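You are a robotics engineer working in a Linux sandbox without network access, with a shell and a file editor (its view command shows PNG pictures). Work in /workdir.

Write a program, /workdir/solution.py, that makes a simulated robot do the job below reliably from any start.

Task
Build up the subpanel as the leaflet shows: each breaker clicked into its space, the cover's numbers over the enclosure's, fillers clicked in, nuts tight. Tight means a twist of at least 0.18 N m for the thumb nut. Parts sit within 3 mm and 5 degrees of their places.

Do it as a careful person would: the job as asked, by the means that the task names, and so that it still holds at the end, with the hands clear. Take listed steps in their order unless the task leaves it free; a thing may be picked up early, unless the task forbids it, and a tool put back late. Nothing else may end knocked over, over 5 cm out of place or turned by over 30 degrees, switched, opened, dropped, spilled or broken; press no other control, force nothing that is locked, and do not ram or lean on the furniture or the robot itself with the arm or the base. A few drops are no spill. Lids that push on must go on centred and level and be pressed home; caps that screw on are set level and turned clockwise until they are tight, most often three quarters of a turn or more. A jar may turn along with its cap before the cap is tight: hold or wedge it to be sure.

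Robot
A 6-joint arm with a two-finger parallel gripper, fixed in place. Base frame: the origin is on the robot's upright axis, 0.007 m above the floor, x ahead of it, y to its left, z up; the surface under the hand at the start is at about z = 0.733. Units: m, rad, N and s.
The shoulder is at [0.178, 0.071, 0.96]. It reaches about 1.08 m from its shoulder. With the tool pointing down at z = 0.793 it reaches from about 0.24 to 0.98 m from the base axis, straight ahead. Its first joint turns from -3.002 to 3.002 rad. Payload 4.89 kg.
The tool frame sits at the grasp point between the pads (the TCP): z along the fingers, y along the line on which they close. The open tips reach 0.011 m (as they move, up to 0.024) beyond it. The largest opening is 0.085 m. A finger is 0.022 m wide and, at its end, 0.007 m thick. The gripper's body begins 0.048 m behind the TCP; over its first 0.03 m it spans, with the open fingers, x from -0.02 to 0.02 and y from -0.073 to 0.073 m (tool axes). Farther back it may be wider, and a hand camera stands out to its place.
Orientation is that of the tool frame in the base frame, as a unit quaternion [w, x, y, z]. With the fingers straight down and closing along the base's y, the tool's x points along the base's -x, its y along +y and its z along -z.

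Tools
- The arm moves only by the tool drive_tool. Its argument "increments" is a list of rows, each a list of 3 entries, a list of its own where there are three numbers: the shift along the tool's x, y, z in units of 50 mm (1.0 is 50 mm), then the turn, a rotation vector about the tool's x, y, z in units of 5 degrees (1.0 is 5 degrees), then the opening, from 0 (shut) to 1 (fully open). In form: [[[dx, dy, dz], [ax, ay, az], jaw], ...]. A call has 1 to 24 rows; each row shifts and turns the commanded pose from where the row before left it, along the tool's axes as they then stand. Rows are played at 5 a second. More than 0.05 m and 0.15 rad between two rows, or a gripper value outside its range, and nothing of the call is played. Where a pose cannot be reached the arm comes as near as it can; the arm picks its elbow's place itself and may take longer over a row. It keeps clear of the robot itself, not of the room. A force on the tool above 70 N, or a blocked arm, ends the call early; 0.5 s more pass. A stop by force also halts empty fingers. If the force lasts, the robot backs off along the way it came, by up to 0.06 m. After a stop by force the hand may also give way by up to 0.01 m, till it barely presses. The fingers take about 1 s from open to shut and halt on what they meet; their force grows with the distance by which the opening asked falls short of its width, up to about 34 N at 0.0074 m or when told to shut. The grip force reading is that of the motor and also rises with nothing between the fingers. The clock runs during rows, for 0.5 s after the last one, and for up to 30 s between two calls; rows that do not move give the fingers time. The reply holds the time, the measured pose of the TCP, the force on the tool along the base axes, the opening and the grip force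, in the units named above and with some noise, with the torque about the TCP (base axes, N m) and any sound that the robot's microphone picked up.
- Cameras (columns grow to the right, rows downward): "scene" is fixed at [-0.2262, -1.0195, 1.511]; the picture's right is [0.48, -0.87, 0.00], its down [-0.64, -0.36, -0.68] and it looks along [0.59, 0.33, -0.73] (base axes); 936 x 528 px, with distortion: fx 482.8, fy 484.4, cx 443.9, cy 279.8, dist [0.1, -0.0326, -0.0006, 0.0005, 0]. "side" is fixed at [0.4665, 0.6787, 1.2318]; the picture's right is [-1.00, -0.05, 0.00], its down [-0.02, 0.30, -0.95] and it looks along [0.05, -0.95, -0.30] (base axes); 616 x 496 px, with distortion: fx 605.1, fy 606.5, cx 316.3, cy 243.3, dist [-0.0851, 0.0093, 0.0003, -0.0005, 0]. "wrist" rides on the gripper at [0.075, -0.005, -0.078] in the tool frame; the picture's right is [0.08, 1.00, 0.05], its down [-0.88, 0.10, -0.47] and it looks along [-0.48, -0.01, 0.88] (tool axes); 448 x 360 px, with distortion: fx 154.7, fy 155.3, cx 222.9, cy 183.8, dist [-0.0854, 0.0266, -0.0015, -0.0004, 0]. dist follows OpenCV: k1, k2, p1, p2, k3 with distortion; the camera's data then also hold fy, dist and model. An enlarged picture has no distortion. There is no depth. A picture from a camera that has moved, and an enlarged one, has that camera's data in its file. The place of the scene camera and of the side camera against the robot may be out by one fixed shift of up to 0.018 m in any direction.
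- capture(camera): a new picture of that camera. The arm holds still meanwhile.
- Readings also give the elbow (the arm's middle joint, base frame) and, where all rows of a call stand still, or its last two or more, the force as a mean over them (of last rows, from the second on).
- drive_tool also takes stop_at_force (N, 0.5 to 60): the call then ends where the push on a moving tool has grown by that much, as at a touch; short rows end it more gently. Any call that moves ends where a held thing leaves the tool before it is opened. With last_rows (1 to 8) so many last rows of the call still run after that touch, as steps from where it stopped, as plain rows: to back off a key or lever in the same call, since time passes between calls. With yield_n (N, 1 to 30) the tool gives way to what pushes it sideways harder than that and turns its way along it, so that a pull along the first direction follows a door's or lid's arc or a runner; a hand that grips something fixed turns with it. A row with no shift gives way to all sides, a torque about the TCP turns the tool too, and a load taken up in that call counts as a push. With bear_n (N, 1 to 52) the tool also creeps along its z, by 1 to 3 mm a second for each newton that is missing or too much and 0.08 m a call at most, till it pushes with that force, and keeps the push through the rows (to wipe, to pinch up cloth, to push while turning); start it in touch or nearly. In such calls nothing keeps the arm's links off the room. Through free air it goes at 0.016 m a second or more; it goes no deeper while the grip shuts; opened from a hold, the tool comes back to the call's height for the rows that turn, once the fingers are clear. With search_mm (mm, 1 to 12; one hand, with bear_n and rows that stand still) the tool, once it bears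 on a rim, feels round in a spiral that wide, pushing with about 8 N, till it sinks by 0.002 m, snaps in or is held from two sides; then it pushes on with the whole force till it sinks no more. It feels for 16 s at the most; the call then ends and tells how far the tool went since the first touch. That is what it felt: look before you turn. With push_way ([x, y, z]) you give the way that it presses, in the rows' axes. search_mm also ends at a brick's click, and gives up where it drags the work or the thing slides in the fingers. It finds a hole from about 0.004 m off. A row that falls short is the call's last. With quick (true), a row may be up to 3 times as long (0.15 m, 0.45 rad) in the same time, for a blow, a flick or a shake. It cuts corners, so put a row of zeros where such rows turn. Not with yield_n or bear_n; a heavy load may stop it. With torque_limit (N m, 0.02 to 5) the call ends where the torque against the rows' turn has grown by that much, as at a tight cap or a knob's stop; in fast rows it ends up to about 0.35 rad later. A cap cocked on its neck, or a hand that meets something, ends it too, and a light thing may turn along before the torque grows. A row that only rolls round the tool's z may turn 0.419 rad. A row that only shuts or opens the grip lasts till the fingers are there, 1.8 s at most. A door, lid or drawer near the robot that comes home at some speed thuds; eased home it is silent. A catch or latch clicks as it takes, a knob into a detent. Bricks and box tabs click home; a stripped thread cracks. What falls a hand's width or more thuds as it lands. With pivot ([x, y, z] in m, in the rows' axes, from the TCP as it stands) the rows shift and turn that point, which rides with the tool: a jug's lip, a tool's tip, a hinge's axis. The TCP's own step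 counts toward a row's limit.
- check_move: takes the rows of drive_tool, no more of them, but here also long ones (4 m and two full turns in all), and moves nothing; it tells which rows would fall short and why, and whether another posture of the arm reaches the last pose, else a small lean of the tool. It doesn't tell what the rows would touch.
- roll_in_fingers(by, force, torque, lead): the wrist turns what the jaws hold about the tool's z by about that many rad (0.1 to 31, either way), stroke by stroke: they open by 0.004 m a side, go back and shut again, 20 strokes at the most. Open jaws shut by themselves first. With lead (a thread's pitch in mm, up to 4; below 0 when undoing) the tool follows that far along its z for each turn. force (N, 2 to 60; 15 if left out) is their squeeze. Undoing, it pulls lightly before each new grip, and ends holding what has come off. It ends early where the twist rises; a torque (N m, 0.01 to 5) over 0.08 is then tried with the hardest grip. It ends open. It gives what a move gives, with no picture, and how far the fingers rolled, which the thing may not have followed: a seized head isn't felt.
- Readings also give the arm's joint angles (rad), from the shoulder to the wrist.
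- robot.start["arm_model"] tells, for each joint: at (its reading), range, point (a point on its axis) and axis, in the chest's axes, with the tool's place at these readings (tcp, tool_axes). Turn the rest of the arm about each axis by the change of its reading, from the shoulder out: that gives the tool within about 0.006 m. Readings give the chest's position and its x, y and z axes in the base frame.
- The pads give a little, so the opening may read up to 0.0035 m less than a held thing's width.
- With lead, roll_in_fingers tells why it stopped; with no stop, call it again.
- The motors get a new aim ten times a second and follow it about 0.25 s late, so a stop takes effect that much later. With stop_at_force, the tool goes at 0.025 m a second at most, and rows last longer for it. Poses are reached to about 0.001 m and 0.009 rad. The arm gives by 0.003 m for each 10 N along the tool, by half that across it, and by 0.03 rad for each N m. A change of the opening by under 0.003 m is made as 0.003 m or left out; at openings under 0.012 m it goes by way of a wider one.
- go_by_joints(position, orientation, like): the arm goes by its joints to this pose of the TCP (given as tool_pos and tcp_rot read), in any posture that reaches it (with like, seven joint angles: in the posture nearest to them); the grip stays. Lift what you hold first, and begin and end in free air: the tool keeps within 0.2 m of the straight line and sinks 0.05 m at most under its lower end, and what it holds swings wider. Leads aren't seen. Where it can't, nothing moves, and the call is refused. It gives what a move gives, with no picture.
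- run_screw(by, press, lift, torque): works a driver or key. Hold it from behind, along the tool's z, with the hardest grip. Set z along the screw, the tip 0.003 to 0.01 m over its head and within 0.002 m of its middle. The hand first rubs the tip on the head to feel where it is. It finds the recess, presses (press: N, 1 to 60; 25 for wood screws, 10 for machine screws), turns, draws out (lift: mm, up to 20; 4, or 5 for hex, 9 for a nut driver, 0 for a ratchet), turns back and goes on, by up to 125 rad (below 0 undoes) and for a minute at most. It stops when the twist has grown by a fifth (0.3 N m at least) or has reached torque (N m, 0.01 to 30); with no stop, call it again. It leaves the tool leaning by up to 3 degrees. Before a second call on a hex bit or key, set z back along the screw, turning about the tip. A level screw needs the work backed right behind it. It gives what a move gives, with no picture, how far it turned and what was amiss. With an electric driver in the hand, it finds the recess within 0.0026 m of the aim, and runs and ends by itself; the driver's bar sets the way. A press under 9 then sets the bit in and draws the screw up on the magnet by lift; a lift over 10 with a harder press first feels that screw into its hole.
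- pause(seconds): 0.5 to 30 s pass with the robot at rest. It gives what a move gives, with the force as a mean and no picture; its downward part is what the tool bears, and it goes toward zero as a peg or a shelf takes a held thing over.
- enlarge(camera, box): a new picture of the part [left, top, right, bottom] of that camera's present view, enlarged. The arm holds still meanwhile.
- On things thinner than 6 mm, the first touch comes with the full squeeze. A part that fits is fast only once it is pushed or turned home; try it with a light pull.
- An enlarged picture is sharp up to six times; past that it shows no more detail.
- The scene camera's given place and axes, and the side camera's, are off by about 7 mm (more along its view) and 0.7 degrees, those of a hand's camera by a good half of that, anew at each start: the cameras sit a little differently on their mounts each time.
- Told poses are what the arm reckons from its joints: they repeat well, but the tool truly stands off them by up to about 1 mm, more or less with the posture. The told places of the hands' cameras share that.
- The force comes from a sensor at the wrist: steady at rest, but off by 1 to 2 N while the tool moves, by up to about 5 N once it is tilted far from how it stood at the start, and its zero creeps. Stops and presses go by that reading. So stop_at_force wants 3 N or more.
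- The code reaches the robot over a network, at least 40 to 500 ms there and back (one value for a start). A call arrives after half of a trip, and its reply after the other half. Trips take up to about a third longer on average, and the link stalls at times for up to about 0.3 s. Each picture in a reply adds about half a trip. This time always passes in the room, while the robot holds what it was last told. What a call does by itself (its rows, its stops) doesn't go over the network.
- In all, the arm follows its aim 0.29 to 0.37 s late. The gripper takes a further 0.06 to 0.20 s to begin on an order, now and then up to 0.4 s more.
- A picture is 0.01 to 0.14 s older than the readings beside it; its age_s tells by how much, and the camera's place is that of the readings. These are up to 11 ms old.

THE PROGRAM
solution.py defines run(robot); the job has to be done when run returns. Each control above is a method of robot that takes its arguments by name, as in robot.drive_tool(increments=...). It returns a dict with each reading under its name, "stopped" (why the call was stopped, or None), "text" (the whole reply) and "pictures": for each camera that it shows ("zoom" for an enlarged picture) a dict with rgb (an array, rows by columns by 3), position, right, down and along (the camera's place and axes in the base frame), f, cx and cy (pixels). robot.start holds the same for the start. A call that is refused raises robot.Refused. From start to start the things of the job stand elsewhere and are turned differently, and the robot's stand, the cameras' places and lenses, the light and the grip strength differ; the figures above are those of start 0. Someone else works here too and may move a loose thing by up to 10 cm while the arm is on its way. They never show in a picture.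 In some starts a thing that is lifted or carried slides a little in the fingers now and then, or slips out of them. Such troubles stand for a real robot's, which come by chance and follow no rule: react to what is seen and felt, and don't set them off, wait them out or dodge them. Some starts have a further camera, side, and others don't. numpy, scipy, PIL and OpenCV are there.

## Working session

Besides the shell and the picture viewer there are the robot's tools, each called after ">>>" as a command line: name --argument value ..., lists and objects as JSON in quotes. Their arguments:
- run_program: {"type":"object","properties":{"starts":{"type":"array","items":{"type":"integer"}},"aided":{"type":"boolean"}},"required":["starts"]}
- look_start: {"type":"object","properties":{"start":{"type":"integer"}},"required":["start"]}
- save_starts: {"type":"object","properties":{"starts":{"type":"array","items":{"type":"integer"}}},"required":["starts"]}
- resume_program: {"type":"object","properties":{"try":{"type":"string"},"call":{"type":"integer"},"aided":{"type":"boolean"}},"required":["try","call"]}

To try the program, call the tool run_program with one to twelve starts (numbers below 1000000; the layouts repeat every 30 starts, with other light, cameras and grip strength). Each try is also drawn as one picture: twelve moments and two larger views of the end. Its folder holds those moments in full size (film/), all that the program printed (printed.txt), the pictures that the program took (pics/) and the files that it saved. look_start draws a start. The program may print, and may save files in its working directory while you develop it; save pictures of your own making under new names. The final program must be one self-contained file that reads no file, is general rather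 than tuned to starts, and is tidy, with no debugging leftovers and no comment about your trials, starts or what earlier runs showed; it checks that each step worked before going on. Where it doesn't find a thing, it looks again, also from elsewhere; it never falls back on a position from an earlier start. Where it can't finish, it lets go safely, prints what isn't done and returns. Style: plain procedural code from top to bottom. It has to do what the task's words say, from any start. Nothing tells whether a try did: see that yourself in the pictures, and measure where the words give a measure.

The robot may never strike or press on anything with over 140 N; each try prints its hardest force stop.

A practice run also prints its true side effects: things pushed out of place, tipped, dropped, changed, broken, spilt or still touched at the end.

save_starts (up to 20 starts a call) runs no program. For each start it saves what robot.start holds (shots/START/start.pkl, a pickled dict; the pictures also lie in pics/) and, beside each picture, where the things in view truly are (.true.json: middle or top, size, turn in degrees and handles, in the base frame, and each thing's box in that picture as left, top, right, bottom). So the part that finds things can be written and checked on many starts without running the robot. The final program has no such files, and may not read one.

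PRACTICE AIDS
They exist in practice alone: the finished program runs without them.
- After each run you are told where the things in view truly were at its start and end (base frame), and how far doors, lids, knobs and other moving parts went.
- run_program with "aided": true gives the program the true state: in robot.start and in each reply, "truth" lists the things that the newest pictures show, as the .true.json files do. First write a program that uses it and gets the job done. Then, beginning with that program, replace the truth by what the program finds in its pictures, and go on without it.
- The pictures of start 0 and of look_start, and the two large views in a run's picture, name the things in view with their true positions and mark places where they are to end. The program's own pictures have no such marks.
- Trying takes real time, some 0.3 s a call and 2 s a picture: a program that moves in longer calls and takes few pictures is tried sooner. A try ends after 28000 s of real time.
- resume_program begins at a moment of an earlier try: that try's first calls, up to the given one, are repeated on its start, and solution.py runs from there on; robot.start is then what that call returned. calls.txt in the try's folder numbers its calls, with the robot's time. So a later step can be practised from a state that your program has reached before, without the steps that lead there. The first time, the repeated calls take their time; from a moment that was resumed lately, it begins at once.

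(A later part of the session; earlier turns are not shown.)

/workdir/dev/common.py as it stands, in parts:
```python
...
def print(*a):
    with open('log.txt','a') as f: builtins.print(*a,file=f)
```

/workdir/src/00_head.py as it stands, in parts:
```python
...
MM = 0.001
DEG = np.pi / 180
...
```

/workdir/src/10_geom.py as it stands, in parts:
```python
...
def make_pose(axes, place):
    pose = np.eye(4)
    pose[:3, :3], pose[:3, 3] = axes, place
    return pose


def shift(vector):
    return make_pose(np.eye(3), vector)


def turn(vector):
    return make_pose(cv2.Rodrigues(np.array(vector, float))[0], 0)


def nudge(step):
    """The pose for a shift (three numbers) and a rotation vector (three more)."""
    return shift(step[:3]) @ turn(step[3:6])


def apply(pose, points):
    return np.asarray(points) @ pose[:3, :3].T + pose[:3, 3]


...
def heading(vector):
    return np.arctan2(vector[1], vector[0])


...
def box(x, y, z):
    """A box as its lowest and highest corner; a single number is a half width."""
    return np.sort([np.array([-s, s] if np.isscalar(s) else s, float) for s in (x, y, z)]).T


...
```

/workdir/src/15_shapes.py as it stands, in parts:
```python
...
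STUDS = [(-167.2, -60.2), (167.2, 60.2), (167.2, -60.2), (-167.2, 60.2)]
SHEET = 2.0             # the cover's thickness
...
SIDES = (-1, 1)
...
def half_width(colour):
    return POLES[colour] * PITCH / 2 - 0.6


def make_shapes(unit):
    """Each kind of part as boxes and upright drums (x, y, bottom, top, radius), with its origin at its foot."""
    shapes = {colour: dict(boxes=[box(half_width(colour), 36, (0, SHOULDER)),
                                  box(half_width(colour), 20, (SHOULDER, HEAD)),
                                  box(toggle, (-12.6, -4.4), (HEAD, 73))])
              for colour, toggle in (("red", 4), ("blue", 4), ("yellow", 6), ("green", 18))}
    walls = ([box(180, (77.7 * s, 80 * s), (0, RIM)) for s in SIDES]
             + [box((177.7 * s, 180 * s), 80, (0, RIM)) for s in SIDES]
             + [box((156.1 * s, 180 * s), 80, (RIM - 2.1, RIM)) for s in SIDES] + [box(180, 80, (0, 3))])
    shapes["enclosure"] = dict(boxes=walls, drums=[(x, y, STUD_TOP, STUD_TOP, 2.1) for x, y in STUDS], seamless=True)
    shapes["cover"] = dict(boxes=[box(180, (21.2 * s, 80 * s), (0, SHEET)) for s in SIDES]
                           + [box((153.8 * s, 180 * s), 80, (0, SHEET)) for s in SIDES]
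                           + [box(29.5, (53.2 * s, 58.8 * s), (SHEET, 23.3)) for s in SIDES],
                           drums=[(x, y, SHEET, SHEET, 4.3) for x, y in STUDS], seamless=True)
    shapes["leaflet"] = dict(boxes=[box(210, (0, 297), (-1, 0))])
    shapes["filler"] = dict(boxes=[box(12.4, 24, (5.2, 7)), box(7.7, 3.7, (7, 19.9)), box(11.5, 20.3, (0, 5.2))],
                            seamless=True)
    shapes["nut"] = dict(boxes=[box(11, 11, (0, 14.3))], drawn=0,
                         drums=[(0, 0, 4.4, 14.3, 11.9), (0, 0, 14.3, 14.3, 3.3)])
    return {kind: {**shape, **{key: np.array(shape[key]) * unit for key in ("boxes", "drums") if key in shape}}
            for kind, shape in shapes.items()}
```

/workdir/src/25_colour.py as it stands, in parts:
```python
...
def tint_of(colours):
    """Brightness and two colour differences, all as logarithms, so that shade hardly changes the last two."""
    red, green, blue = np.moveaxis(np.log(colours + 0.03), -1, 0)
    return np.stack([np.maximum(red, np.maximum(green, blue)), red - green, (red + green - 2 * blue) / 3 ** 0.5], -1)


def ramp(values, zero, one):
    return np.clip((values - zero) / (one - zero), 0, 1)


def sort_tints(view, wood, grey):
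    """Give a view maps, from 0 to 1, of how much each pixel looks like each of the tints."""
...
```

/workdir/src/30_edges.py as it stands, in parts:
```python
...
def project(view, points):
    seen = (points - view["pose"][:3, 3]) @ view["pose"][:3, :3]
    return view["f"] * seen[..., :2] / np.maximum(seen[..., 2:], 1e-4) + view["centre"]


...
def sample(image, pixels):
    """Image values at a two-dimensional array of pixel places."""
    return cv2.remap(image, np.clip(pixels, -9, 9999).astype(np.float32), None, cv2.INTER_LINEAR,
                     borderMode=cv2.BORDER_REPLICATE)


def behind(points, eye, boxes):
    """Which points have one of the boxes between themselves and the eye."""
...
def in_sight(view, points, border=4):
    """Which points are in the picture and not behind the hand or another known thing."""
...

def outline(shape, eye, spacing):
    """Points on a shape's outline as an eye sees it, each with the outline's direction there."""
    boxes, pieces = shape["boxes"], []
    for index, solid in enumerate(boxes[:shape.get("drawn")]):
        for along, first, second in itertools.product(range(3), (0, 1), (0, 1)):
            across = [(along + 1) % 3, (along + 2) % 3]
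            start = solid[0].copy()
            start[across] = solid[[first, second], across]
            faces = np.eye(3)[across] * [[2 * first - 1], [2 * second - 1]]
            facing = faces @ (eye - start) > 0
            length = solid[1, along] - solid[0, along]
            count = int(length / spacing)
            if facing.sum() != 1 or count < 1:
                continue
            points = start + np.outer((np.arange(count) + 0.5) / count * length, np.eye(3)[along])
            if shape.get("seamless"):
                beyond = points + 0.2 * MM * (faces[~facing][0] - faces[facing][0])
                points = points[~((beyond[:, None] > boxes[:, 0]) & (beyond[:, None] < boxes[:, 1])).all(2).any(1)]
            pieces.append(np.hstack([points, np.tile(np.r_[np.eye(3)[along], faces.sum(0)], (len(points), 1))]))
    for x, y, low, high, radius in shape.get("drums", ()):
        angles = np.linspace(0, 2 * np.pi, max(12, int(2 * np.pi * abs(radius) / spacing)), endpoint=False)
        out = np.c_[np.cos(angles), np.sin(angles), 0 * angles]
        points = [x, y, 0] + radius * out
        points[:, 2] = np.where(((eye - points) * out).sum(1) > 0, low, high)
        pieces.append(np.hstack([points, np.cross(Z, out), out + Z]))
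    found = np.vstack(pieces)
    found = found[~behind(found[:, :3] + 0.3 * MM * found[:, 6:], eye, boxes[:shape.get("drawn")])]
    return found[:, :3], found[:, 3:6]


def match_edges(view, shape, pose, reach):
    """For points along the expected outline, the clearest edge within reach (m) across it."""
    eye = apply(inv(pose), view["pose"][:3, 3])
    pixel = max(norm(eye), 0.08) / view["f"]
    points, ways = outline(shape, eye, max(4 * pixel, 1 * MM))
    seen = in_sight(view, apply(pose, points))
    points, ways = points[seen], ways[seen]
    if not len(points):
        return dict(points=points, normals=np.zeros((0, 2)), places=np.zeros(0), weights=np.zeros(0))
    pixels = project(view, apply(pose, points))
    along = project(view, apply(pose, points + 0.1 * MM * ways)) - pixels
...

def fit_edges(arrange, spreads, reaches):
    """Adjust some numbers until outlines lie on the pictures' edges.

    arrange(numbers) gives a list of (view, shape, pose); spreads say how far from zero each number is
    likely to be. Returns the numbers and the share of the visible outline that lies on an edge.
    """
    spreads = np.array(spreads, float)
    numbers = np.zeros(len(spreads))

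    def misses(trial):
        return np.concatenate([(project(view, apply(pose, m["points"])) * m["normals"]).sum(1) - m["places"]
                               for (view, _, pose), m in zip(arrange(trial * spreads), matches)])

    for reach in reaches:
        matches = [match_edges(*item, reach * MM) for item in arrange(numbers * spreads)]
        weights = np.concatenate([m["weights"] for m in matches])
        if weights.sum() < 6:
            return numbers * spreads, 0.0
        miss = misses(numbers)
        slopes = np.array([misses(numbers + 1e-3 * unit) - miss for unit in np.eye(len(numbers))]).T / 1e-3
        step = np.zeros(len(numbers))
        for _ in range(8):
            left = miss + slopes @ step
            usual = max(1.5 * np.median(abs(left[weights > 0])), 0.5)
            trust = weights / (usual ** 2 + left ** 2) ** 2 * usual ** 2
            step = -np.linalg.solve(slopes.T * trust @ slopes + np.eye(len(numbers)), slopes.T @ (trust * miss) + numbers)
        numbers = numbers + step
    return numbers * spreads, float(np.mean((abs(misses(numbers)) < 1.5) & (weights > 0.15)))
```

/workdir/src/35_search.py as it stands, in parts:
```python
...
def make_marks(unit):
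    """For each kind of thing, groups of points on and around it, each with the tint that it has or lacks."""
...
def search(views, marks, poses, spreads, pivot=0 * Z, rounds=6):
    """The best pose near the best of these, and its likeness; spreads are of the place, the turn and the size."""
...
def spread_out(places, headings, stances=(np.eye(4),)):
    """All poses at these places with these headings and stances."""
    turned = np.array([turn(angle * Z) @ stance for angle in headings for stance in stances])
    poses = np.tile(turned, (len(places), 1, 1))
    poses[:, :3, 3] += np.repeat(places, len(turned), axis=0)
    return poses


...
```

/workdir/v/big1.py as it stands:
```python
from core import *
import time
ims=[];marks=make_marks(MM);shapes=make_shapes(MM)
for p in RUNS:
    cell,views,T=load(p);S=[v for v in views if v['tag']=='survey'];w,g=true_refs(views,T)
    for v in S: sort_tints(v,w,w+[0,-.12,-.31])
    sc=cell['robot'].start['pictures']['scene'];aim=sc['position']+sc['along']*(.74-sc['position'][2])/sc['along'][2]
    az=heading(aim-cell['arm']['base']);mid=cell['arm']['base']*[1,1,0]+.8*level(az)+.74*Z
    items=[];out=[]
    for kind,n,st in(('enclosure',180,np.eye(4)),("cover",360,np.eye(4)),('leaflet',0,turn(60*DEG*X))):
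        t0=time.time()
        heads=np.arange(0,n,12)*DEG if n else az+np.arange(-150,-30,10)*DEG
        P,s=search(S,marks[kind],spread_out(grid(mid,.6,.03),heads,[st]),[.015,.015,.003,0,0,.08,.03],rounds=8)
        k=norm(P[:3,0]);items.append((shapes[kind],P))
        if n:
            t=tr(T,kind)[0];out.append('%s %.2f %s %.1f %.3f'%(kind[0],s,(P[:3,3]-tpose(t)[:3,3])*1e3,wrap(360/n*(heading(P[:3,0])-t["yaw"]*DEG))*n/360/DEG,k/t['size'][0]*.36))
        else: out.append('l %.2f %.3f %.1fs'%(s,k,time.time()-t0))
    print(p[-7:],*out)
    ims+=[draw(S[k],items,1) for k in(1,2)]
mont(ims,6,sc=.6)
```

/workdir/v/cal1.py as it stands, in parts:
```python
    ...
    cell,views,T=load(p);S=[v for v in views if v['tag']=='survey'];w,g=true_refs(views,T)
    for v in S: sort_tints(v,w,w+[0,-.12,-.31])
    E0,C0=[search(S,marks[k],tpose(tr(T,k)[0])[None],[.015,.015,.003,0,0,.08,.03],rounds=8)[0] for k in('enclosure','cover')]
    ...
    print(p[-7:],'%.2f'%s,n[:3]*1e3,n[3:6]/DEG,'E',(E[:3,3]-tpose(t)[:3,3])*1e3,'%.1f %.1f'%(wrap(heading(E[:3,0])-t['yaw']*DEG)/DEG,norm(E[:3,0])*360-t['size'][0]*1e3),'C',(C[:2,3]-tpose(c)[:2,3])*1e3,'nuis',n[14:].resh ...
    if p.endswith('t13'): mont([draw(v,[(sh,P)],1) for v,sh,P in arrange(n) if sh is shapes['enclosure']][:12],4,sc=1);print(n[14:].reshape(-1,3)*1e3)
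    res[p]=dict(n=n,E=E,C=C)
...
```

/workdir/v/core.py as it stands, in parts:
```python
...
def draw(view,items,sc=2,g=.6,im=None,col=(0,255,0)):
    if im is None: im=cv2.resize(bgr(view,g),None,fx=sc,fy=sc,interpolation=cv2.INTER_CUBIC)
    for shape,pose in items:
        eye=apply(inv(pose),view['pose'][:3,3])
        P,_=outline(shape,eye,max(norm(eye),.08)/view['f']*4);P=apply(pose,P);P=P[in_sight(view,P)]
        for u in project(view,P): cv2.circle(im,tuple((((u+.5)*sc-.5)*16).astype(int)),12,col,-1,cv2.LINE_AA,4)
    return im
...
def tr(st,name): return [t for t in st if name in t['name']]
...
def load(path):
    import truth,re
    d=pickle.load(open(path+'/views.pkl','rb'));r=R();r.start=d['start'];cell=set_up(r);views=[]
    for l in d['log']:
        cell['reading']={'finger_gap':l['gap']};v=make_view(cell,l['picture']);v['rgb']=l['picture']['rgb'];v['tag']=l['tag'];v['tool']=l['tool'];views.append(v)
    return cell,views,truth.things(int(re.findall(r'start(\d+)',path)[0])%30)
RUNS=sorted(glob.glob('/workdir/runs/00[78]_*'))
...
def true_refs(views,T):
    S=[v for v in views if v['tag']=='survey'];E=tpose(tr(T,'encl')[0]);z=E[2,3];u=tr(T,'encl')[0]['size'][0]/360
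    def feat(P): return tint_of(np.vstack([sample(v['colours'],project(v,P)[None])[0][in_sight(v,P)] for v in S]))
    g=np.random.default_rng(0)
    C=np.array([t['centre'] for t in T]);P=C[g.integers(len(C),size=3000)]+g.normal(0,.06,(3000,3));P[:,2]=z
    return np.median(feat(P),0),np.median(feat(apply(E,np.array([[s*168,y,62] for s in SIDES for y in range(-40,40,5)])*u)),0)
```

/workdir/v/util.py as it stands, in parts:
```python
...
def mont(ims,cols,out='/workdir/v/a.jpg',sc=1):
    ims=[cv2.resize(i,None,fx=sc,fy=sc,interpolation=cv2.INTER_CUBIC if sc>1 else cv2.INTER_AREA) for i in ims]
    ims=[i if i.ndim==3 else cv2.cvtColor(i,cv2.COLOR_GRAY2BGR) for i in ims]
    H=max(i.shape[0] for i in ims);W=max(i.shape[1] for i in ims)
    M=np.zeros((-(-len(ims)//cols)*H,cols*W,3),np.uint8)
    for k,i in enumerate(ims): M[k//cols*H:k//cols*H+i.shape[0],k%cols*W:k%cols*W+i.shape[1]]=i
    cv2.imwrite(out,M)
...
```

View /workdir/v/a.jpg

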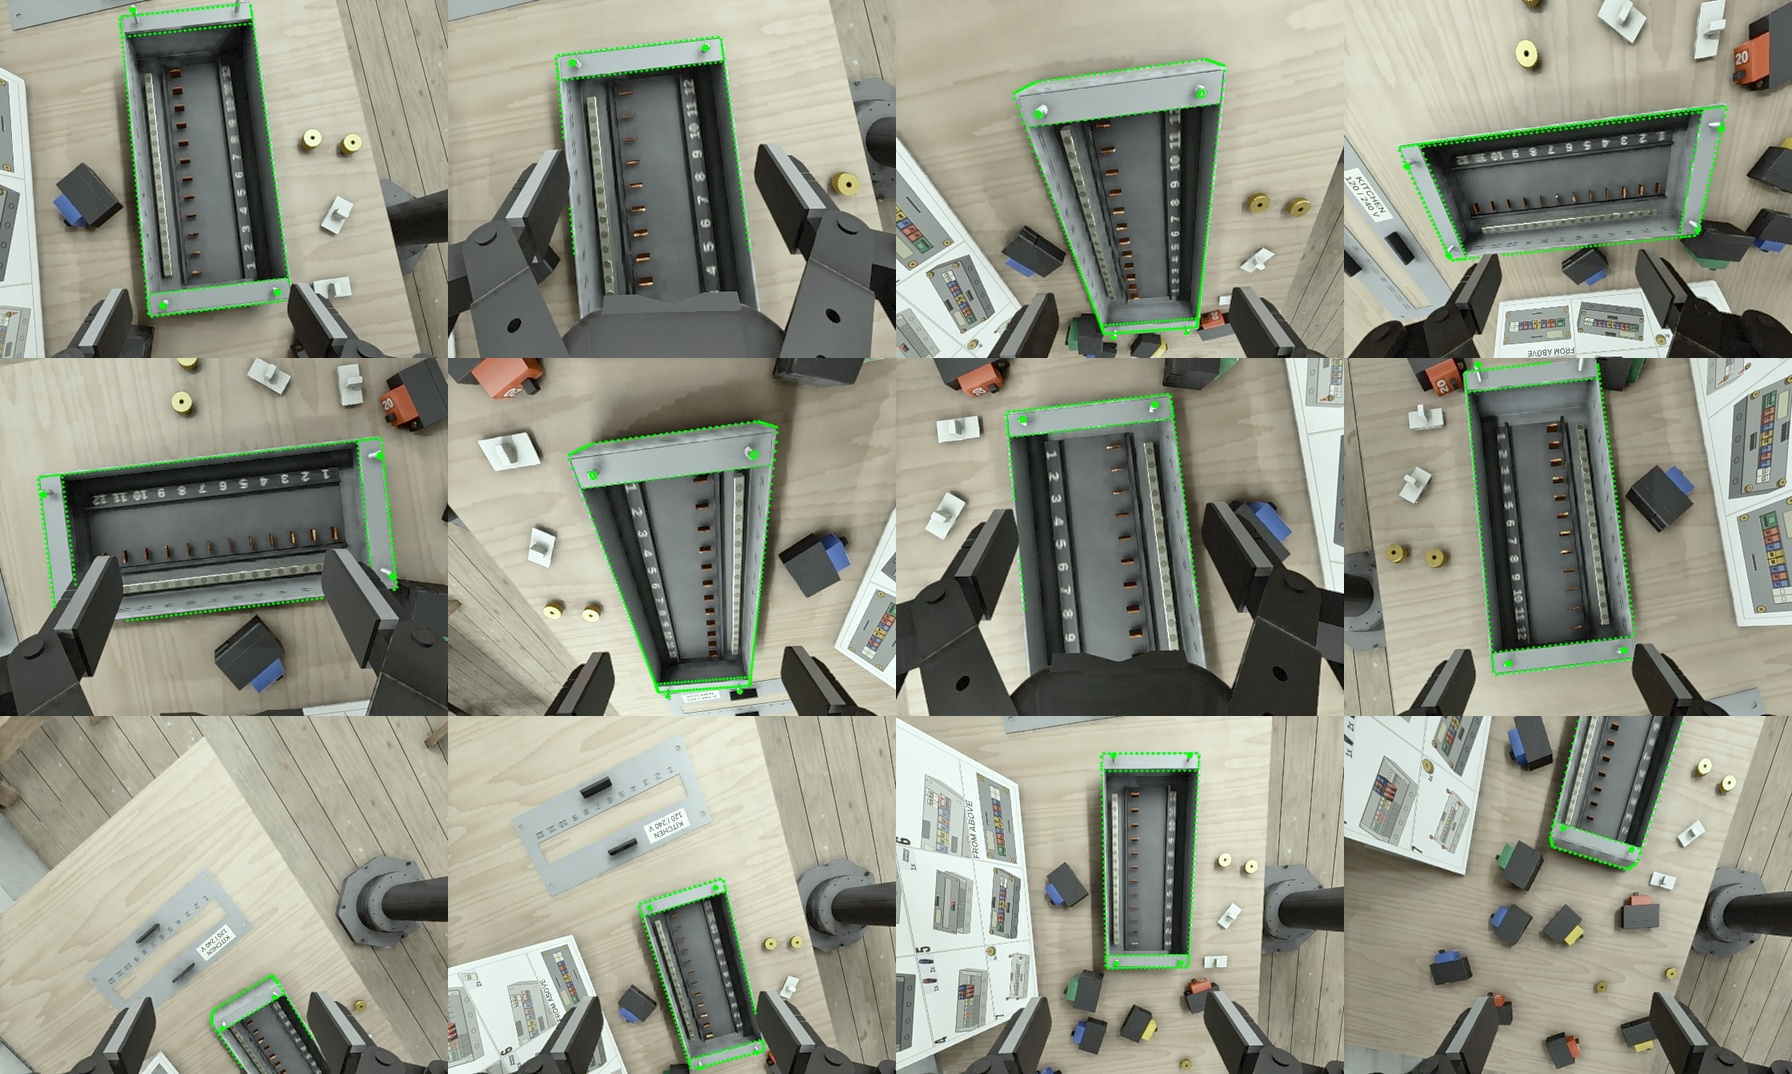

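```bash
cd /workdir && python3 - <<'E'
s=open('src/30_edges.py').read()
a=s.index('def outline');b=s.index('def fit_edges')
s=s[:a]+'''def outline(shape, eye, spacing):
    """Points on a shape's edges as an eye sees them, with the ways along and out, and whether each is a fold."""
    boxes, pieces = shape["boxes"][:shape.get("drawn")], []
    for solid, along, first, second in itertools.product(boxes, range(3), (0, 1), (0, 1)):
        across = [(along + 1) % 3, (along + 2) % 3]
        start = solid[0].copy()
        start[across] = solid[[first, second], across]
        faces = np.eye(3)[across] * [[SIDES[first]], [SIDES[second]]]
        facing = faces @ (eye - start) > 0
        fold = facing.all() and faces[:, 2].max() > 0 and shape.get("folds", False)
        length = solid[1, along] - solid[0, along]
        count = int(length / spacing)
        if count < 1 or not (fold or facing.sum() == 1):
            continue
        own, other = faces[np.argsort(-faces[:, 2] if fold else ~facing)]
        points = start + np.outer((np.arange(count) + 0.5) / count * length, np.eye(3)[along])
        if shape.get("seamless"):
            for way in (other - own, own - other):
                beyond = points[:, None] + 0.2 * MM * way
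                points = points[~((beyond > boxes[:, 0]) & (beyond < boxes[:, 1])).all(2).any(1)]
        pieces.append(np.hstack([points, np.tile(np.r_[np.eye(3)[along], other, own, fold], (len(points), 1))]))
    for x, y, low, high, radius in shape.get("drums", ()):
        angles = np.linspace(0, 2 * np.pi, max(12, int(2 * np.pi * abs(radius) / spacing)), endpoint=False)
        out = np.c_[np.cos(angles), np.sin(angles), 0 * angles]
        points = [x, y, 0] + radius * out
        points[:, 2] = np.where((((eye - points) * out).sum(1) > 0) == (eye[2] > low), low, high)
        pieces.append(np.c_[points, np.cross(Z, out), out, 0 * out + Z, 0 * angles])
    found = np.vstack(pieces)
    found = found[~behind(found[:, :3] + 0.3 * MM * (found[:, 6:9] + found[:, 9:12]), eye, boxes)]
    return found[:, :3], found[:, 3:6], found[:, 6:9], found[:, 12] > 0


def match_edges(view, shape, pose, reach):
    """For points along the expected outline, the likeliest edge within reach (m) across it."""
    eye = apply(inv(pose), view["pose"][:3, 3])
    pixel = max(norm(eye), 0.08) / view["f"]
    found = outline(shape, eye, max(4 * pixel, 1 * MM))
    seen = in_sight(view, apply(pose, found[0]))
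    points, ways, outs, folds = (values[seen] for values in found)
    if not len(points):
        return dict(points=points, normals=np.zeros((0, 2)), places=np.zeros(0), weights=np.zeros(0))
    pixels, ahead, beside = (project(view, apply(pose, points + 0.1 * MM * way)) for way in (0, ways, outs))
    along = (ahead - pixels) / (norm(ahead - pixels, axis=1, keepdims=True) + 1e-12)
    normals = along[:, ::-1] * [1, -1]
    normals[((beside - pixels) * normals).sum(1) < 0] *= -1
    span = np.ceil(2 * max(reach / pixel, 2.0))
    steps = np.arange(-span - 3, span + 4) / 2
    lines = pixels[:, None] + steps[:, None] * normals[:, None]
    tone, wood = (sum(sample(image, lines + side * along[:, None]) for side in (-2, -1, 0, 1, 2)) / 5
                  for image in (view["tone"], view["tints"][0]))
    change = tone[:, 4:] - tone[:, :-4]
    slope = norm(change, axis=2)
    inner, steps = slope[:, 1:-1], steps[3:-3]
    fitting = np.where(folds[:, None], change.sum(2) < 0, 0.25 + np.maximum(wood[:, 4:] - wood[:, :-4], 0))[:, 1:-1]
    merit = (inner >= slope[:, :-2]) * (inner > slope[:, 2:]) * fitting * np.sqrt(np.maximum(inner - 0.015, 0))
    best = (merit * (1 - 0.5 * (steps / steps[-1]) ** 2)).argmax(1)
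    rows = np.arange(len(best))
    before, top, after = (slope[rows, best + k] for k in range(3))
    fine = np.clip(0.25 * (before - after) / np.minimum(before - 2 * top + after, -1e-6), -0.5, 0.5)
    return dict(points=points, normals=normals, places=(pixels * normals).sum(1) + steps[best] + fine,
                weights=ramp(top, 0.02, 0.1) * (merit[rows, best] > 0))


'''+s[b:]
open('src/30_edges.py','w').write(s)
s=open('src/15_shapes.py').read()
s=s.replace("for x, y in STUDS], seamless=True)\n    shapes[\"cover\"]","for x, y in STUDS],\n                               seamless=True, folds=True)\n    shapes[\"cover\"]").replace("SHEET, SHEET, 4.3","SHEET, SHEET, -4.3").replace("14.3, 14.3, 3.3","14.3, 14.3, -3.3")
open('src/15_shapes.py','w').write(s)
E
cd v; sed -i 's/for v in S: sort_tints(v,w,w+\[0,-.12,-.31\])/for v in views: sort_tints(v,w,g)/; s/;print(n\[14:\].reshape(-1,3)\*1e3)//' cal1.py; python3 cal1.py
```

```text
_start0 0.84 [ 1.96 -2.86  1.85] [-0.27 -0.18  0.45] E [-0.13 -0.27 -0.22] -0.4 0.1 C [1.12 0.18] nuis [0.27 0.22 0.26] 2s
_start1 0.86 [ 4.56  1.52 -0.69] [0.01 0.27 0.26] E [ 0.45 -0.28  0.15] 0.3 -0.7 C [-0.23 -0.39] nuis [0.25 0.36 0.25] 2s
start10 0.91 [0.18 3.21 0.63] [-0.49 -0.1   0.4 ] E [ 0.41  0.13 -0.99] -0.0 -0.4 C [ 0.62 -1.27] nuis [0.19 0.35 0.3 ] 2s
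start12 0.69 [ 4.93 -0.4   6.67] [-0.2  -0.43  0.11] E [-7.31  0.81 -0.91] 0.1 -4.1 C [-4.07  3.46] nuis [0.99 0.56 0.39] 2s
start13 0.91 [ 2.45  2.67 -1.71] [-0.    0.32 -0.06] E [-0.88 -0.62 -0.39] 0.1 -1.2 C [-2.69 -0.36] nuis [0.17 0.21 0.25] 2sTraceback (most recent call last):
  File "/workdir/v/cal1.py", line 23, in <module>
    if p.endswith('t13'): mont([draw(v,[(sh,P)],1) for v,sh,P in arrange(n) if sh is shapes['enclosure']][:12],4,sc=1)
                                ~~~~^^^^^^^^^^^^^^
  File "/workdir/v/core.py", line 12, in draw
    P,_=outline(shape,eye,max(norm(eye),.08)/view['f']*4);P=apply(pose,P);P=P[in_sight(view,P)]
    ^^^
ValueError: too many values to unpack (expected 2)
```

```bash
cd /workdir && python3 - <<'E'
s=open('src/30_edges.py').read()
s=s.replace("places=np.zeros(0), weights=np.zeros(0))","places=np.zeros(0), weights=np.zeros(0), slack=np.zeros(0))")
s=s.replace("(merit[rows, best] > 0))","(merit[rows, best] > 0), slack=np.full(len(best), max(0.4 * reach / pixel, 0.5)))")
s=s.replace('''        weights = np.concatenate([m["weights"] for m in matches])
''','''        weights, slack = (np.concatenate([m[key] for m in matches]) for key in ("weights", "slack"))
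''')
s=s.replace('''            left = miss + slopes @ step
            usual = max(1.5 * np.median(abs(left[weights > 0])), 0.5)
            trust = weights / (usual ** 2 + left ** 2) ** 2 * usual ** 2
''','''            trust = weights * (slack / (slack ** 2 + (miss + slopes @ step) ** 2)) ** 2
''')
open('src/30_edges.py','w').write(s)
E
cd v; sed -i "s/P,_=outline(shape,eye,max(norm(eye),.08)\/view\['f'\]\*4)/P=outline(shape,eye,max(norm(eye),.08)\/view['f']*4)[0]/" core.py; python3 cal1.py
```

```text
_start0 0.84 [ 1.79 -2.61  1.2 ] [-0.26 -0.16  0.45] E [-0.18 -0.31  0.32] -0.4 0.2 C [1.15 0.12] nuis [0.28 0.25 0.29] 2s
_start1 0.86 [ 4.55  1.51 -0.69] [0.01 0.27 0.26] E [ 0.45 -0.28  0.15] 0.3 -0.7 C [-0.23 -0.39] nuis [0.25 0.36 0.26] 2s
start10 0.91 [0.1  3.12 0.52] [-0.51 -0.09  0.41] E [ 0.45  0.1  -1.01] -0.1 -0.3 C [ 0.62 -1.25] nuis [0.22 0.39 0.33] 2s
start12 0.94 [-2.22  0.56  4.2 ] [-0.18 -0.46  0.49] E [ 0.09 -0.18 -0.8 ] -0.3 -0.8 C [-0.14 -0.27] nuis [0.23 0.16 0.18] 2s
start13 0.91 [ 2.43  2.66 -1.72] [-0.    0.32 -0.06] E [-0.88 -0.61 -0.39] 0.1 -1.2 C [-2.7  -0.36] nuis [0.17 0.22 0.26] 2s
start17 0.90 [ 6.77  3.14 -5.39] [ 0.25 -0.05 -0.1 ] E [-1.37  0.68  0.04] 0.2 -0.7 C [-1.49  1.06] nuis [0.16 0.18 0.18] 2s
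_start2 0.85 [-4.34 -1.96  2.74] [0.3  0.14 0.24] E [-0.39  0.52 -0.38] -0.4 -1.7 C [-1.44 -0.64] nuis [0.26 0.14 0.28] 2s
start20 0.90 [-0.36 -5.22 -3.34] [ 0.15 -0.34  0.14] E [-0.13 -0.64 -0.33] -0.2 -0.5 C [ 0.36 -0.36] nuis [0.28 0.35 0.27] 2s
start21 0.88 [-0.01 -5.84 -2.43] [-0.14 -0.11 -0.16] E [ 0.51  0.15 -0.48] 0.3 -0.5 C [ 0.39 -1.27] nuis [0.11 0.29 0.31] 2s
start22 0.92 [ 6.19 -4.36  1.01] [-0.05  0.2  -0.32] E [ 0.37  0.81 -0.7 ] 0.0 -0.2 C [-0.61  0.77] nuis [0.29 0.19 0.31] 2s
_start6 0.92 [-0.49 -2.54  0.5 ] [ 0.12 -0.14  0.13] E [-0.33 -0.15 -0.93] 0.4 -0.7 C [0.13 0.2 ] nuis [0.14 0.23 0.21] 2s
_start7 0.89 [ 0.08 -3.53  2.24] [ 0.05 -0.01 -0.06] E [-0.65  0.12 -0.43] -0.0 -0.8 C [0.2  0.29] nuis [0.31 0.21 0.22] 3s
```

```bash
cd /workdir && python3 - <<'E'
s=open('src/15_shapes.py').read()
for a,b in (("167.2","167"),("60.2","60"),("77.7","77.9"),("156.1","156"),("RIM - 2.1","RIM - 2"),("21.2 * s","21.1 * s"),("153.8","153.6"),("29.5, (53.2 * s, 58.8 * s), (SHEET, 23.3)","29.7, (53.1 * s, 58.9 * s), (SHEET, 23.7)")): s=s.replace(a,b)
open('src/15_shapes.py','w').write(s)
E
cd v; python3 cal1.py | cut -c1-12,52-; cat >> core.py <<'E'
def calibrated(p):
    r=pickle.load(open('/workdir/v/cal1.pkl','rb'))[p];cell,views,T=load(p);n=r['n']
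    cell['correction']=nudge(n[:6]);cell['mount']=cell['mount']@cell['correction'];cell['unit']=norm(r['E'][:3,0])*MM;cell['table']=r['E'][2,3]
    cell['wood'],cell['grey']=true_refs(views,T)
    for v in views: v['pose']=v['told']@cell['correction'];sort_tints(v,cell['wood'],cell['grey'])
    for k in 'EC': cell[k]=shift(r[k][:3,3])@turn(heading(r[k][:3,0])*Z)
    cell['shapes']=make_shapes(cell['unit']);cell['marks']=make_marks(cell['unit'])
    return cell,views,T
E
cat > fing.py <<'E'
from core import *
ims=[]
for p in RUNS:
    cell,views,T=calibrated(p)
    M=[inv(v['tool'])@v['told'] for v in views];M=make_pose(Rotation.from_matrix(np.array(M)[:,:3,:3]).mean().as_matrix(),np.mean(M,0)[:3,3])@cell['correction']
    V=[{**v,'pose':M,'screens':[]} for v in views]
    sh=dict(boxes=np.array([box(11,(42.6*s,49.6*s),(-15,10.7)) for s in SIDES])*MM)
    n,s=fit_edges(lambda n:[(v,sh,shift(n)) for v in V],[.002]*3,[2,2,1.5,1,1,.5])
    print(p[-7:],n*1e3,round(s,2),(M[:3,3]-cell['mount'][:3,3])*1e3)
    v=max(V,key=lambda v:v['centre'][1]<120 and v['f'])
    ims.append(draw(v,[(sh,np.eye(4))],2)[150:600])
mont(ims[:4],2)
E
python3 fing.py
```

```text
_start0 0.84] E [-0.31 -0.33 -0.59] -0.4 0.5 C [ 1.09 -0.12] nuis [0.27 0.23 0.25] 2s
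_start1 0.85] E [ 0.52 -0.24  0.18] 0.3 -0.8 C [-0.45 -0.67] nuis [0.26 0.38 0.35] 2s
start10 0.91] E [ 0.34  0.1  -1.08] -0.0 -0.2 C [ 0.6 -1.2] nuis [0.21 0.33 0.34] 2s
start12 0.93] E [ 0.1  -0.21 -0.81] -0.3 -0.8 C [-0.13 -0.19] nuis [0.24 0.16 0.2 ] 2s
start13 0.90] E [-0.82 -0.64 -0.41] 0.1 -1.2 C [-2.71 -0.22] nuis [0.16 0.21 0.22] 2s
start17 0.89] E [-1.36  0.64 -0.04] 0.2 -0.6 C [-1.48  1.09] nuis [0.18 0.18 0.22] 2s
_start2 0.83 [-0.31  0.53 -0.59] -0.4 -1.6 C [-1.38 -0.66] nuis [0.27 0.17 0.33] 2s
start20 0.89] E [-0.1  -0.62 -0.32] -0.1 -0.3 C [ 0.45 -0.35] nuis [0.32 0.37 0.27] 2s
start21 0.87] E [ 0.54  0.15 -0.39] 0.3 -0.4 C [ 0.52 -1.29] nuis [0.16 0.28 0.38] 2s
start22 0.92] E [ 0.35  0.82 -0.67] 0.0 -0.1 C [-0.65  0.77] nuis [0.29 0.2  0.3 ] 2s
_start6 0.91] E [-0.25 -0.15 -1.02] 0.4 -0.6 C [0.07 0.24] nuis [0.17 0.23 0.23] 2s
_start7 0.88] E [-0.65  0.05 -0.46] -0.1 -0.7 C [0.58 0.31] nuis [0.33 0.21 0.25] 2s
_start0 [0.09 0.28 0.35] 0.73 [ 0.05 -0.31  0.07]
_start1 [ 0.32 -0.13 -0.41] 0.77 [-0.14 -0.16  0.02]
start10 [ 0.37 -0.11 -0.22] 0.71 [ 0.11 -0.04  0.14]
start12 [-0.67 -0.05  0.58] 0.79 [ 0.05 -0.25 -0.46]
start13 [-0.05  0.   -0.53] 0.74 [-0.09  0.06  0.08]
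start17 [-0.43  0.11  0.02] 0.77 [ 0.09 -0.26  0.11]
_start2 [-0.01  0.21 -0.29] 0.72 [-0.2   0.03 -0.  ]
start20 [-0.07  0.    0.7 ] 0.79 [0.11 0.04 0.25]
start21 [ 0.02 -0.15  0.02] 0.74 [0.35 0.   0.26]
start22 [-0.21  0.02  0.32] 0.75 [-0.15 -0.24 -0.09]
_start6 [-0.32 -0.03  0.18] 0.72 [-0.01  0.1  -0.14]
_start7 [-0.5  -0.16  0.39] 0.76 [0.18 0.07 0.05]
```

View /workdir/v/a.jpg

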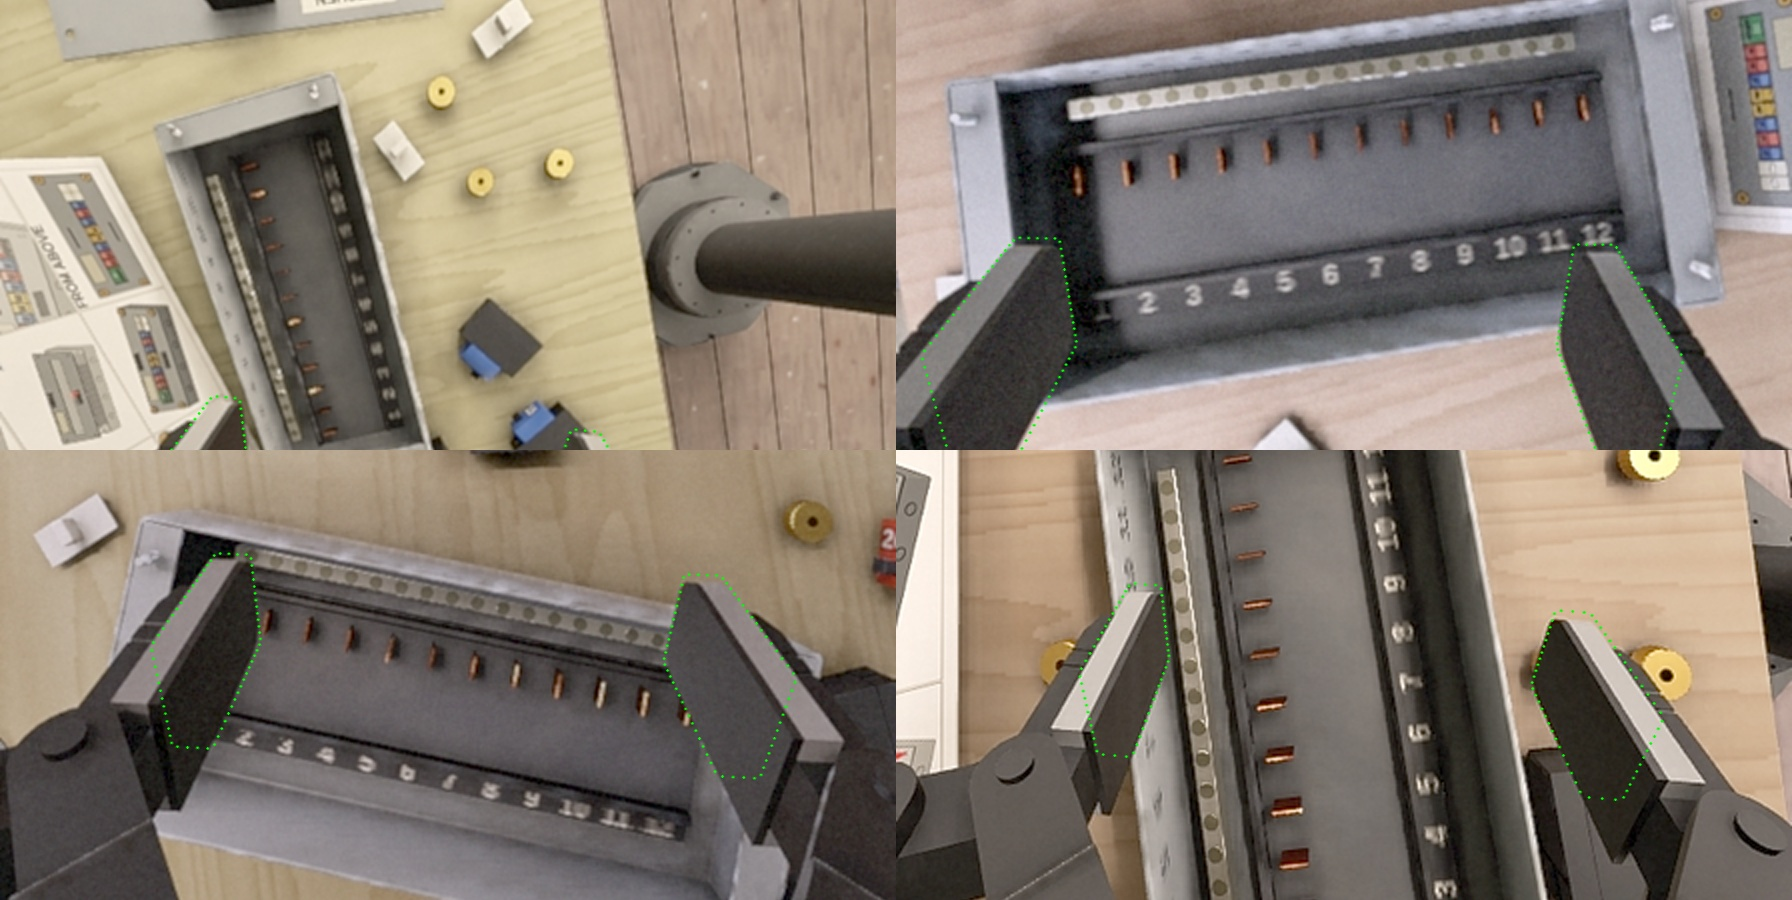

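```bash
cd /workdir
cd v && export OMP_NUM_THREADS=1 && cat > col3.py <<'E'
from core import *
ims=[]
for p in RUNS:
    cell,views,T=calibrated(p);w,g=cell['wood'],cell['grey'];z=cell['table'];u=cell['unit']
    im=np.zeros((300,400,3),np.uint8);rg=np.random.default_rng(0)
    for v in views: v['screens'].append((cell['E'],np.array([box(182,82,(0,64))])*u))
    def plot(P,col,f=None):
        t=tint_of(np.vstack([sample(v['colours'],project(v,P)[None])[0][in_sight(v,P)] for v in views]))-[w[0],*g[1:]]
        h=np.degrees(np.arctan2(t[:,2],t[:,1]));t=t[(h>15)&(h<120)]
        x=np.clip((t[:,0]+2)*133,0,399).astype(int);y=np.clip(299-np.hypot(t[:,1],t[:,2])*150,0,299).astype(int);im[y,x]=col
        return np.percentile(h,[10,50,90]).round()
    C=np.array([t['centre'] for t in T if 'sub' not in t['name']]);P=C[rg.integers(len(C),size=20000)]+rg.normal(0,.04,(20000,3));P[:,2]=z
    R=np.array([.08 if 'breaker' in t['name'] and t['name'][0] in 'ry' else .03 if 'nut' in t['name'] else 0 for t in T if 'sub' not in t['name']])
    P=P[(norm(P[:,None,:2]-C[:,:2],axis=2)>R).all(1)]
    plot(P,(150,150,150));out=[]
    for c,col in(('red',(0,0,255)),('yellow',(0,255,255))):
        Q=[]
        for t in tr(T,c):
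            if not t['tilt']:continue
            st=shift(half_width(c)*u*Z)@turn(np.pi/2*Y)@shift(-36.5*u*Z)
            B,s=search(views,cell['marks'][c],spread_out([[*t['centre'][:2],z]],np.arange(0,360,5)*DEG,[st]),[0,0,0,0,0,.03,0],36.5*u*Z,2)
            Q.append(apply(B,rg.uniform([-12,-17,50],[-12,17,62],(60,3))*u))
        out.append(plot(np.vstack(Q),col))
    a=rg.uniform(0,7,60);o=np.c_[np.cos(a),np.sin(a),0*a]*rg.uniform(.006,.009,(60,1))+.006*Z
    out.append(plot(np.vstack([t['centre']+o for t in tr(T,'nut')]),(255,255,0)))
    wa=norm(w[1:]-g[1:]);cv2.circle(im,(266,int(299-wa*150)),4,(0,255,0),-1);cv2.rectangle(im,(0,0),(399,299),(80,80,80));cv2.line(im,(0,149),(399,149),(80,80,80))
    print(p[-7:],round(wa,2),round(heading(w[1:]-g[1:])/DEG),*out);ims.append(im)
mont(ims,4)
E
python3 col3.py
```

```text
_start0 0.36 79 [38. 39. 45.] [79. 82. 83.] [77. 82. 86.]
_start1 0.35 61 [36. 37. 39.] [80. 83. 84.] [77. 78. 83.]
start10 0.4 74 [39. 41. 42.] [83. 84. 85.] [77. 78. 85.]
start12 0.36 62 [32. 33. 34.] [82. 83. 83.] [ 75.  79. 110.]
start13 0.29 63 [44. 47. 50.] [81. 83. 84.] [72. 78. 84.]
start17 0.32 79 [42. 45. 47.] [83. 84. 86.] [78. 79. 88.]
_start2 0.28 75 [34. 36. 37.] [83. 84. 85.] [75. 77. 88.]
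start20 0.32 74 [36. 40. 42.] [81. 82. 82.] [76. 80. 84.]
start21 0.39 51 [36. 38. 40.] [83. 84. 84.] [76. 83. 93.]
start22 0.42 80 [46. 49. 51.] [86. 89. 92.] [ 80.  83. 100.]
_start6 0.25 61 [23. 25. 26.] [77. 80. 84.] [ 72.  82. 130.]
_start7 0.38 75 [31. 33. 34.] [80. 81. 86.] [75. 80. 93.]
```

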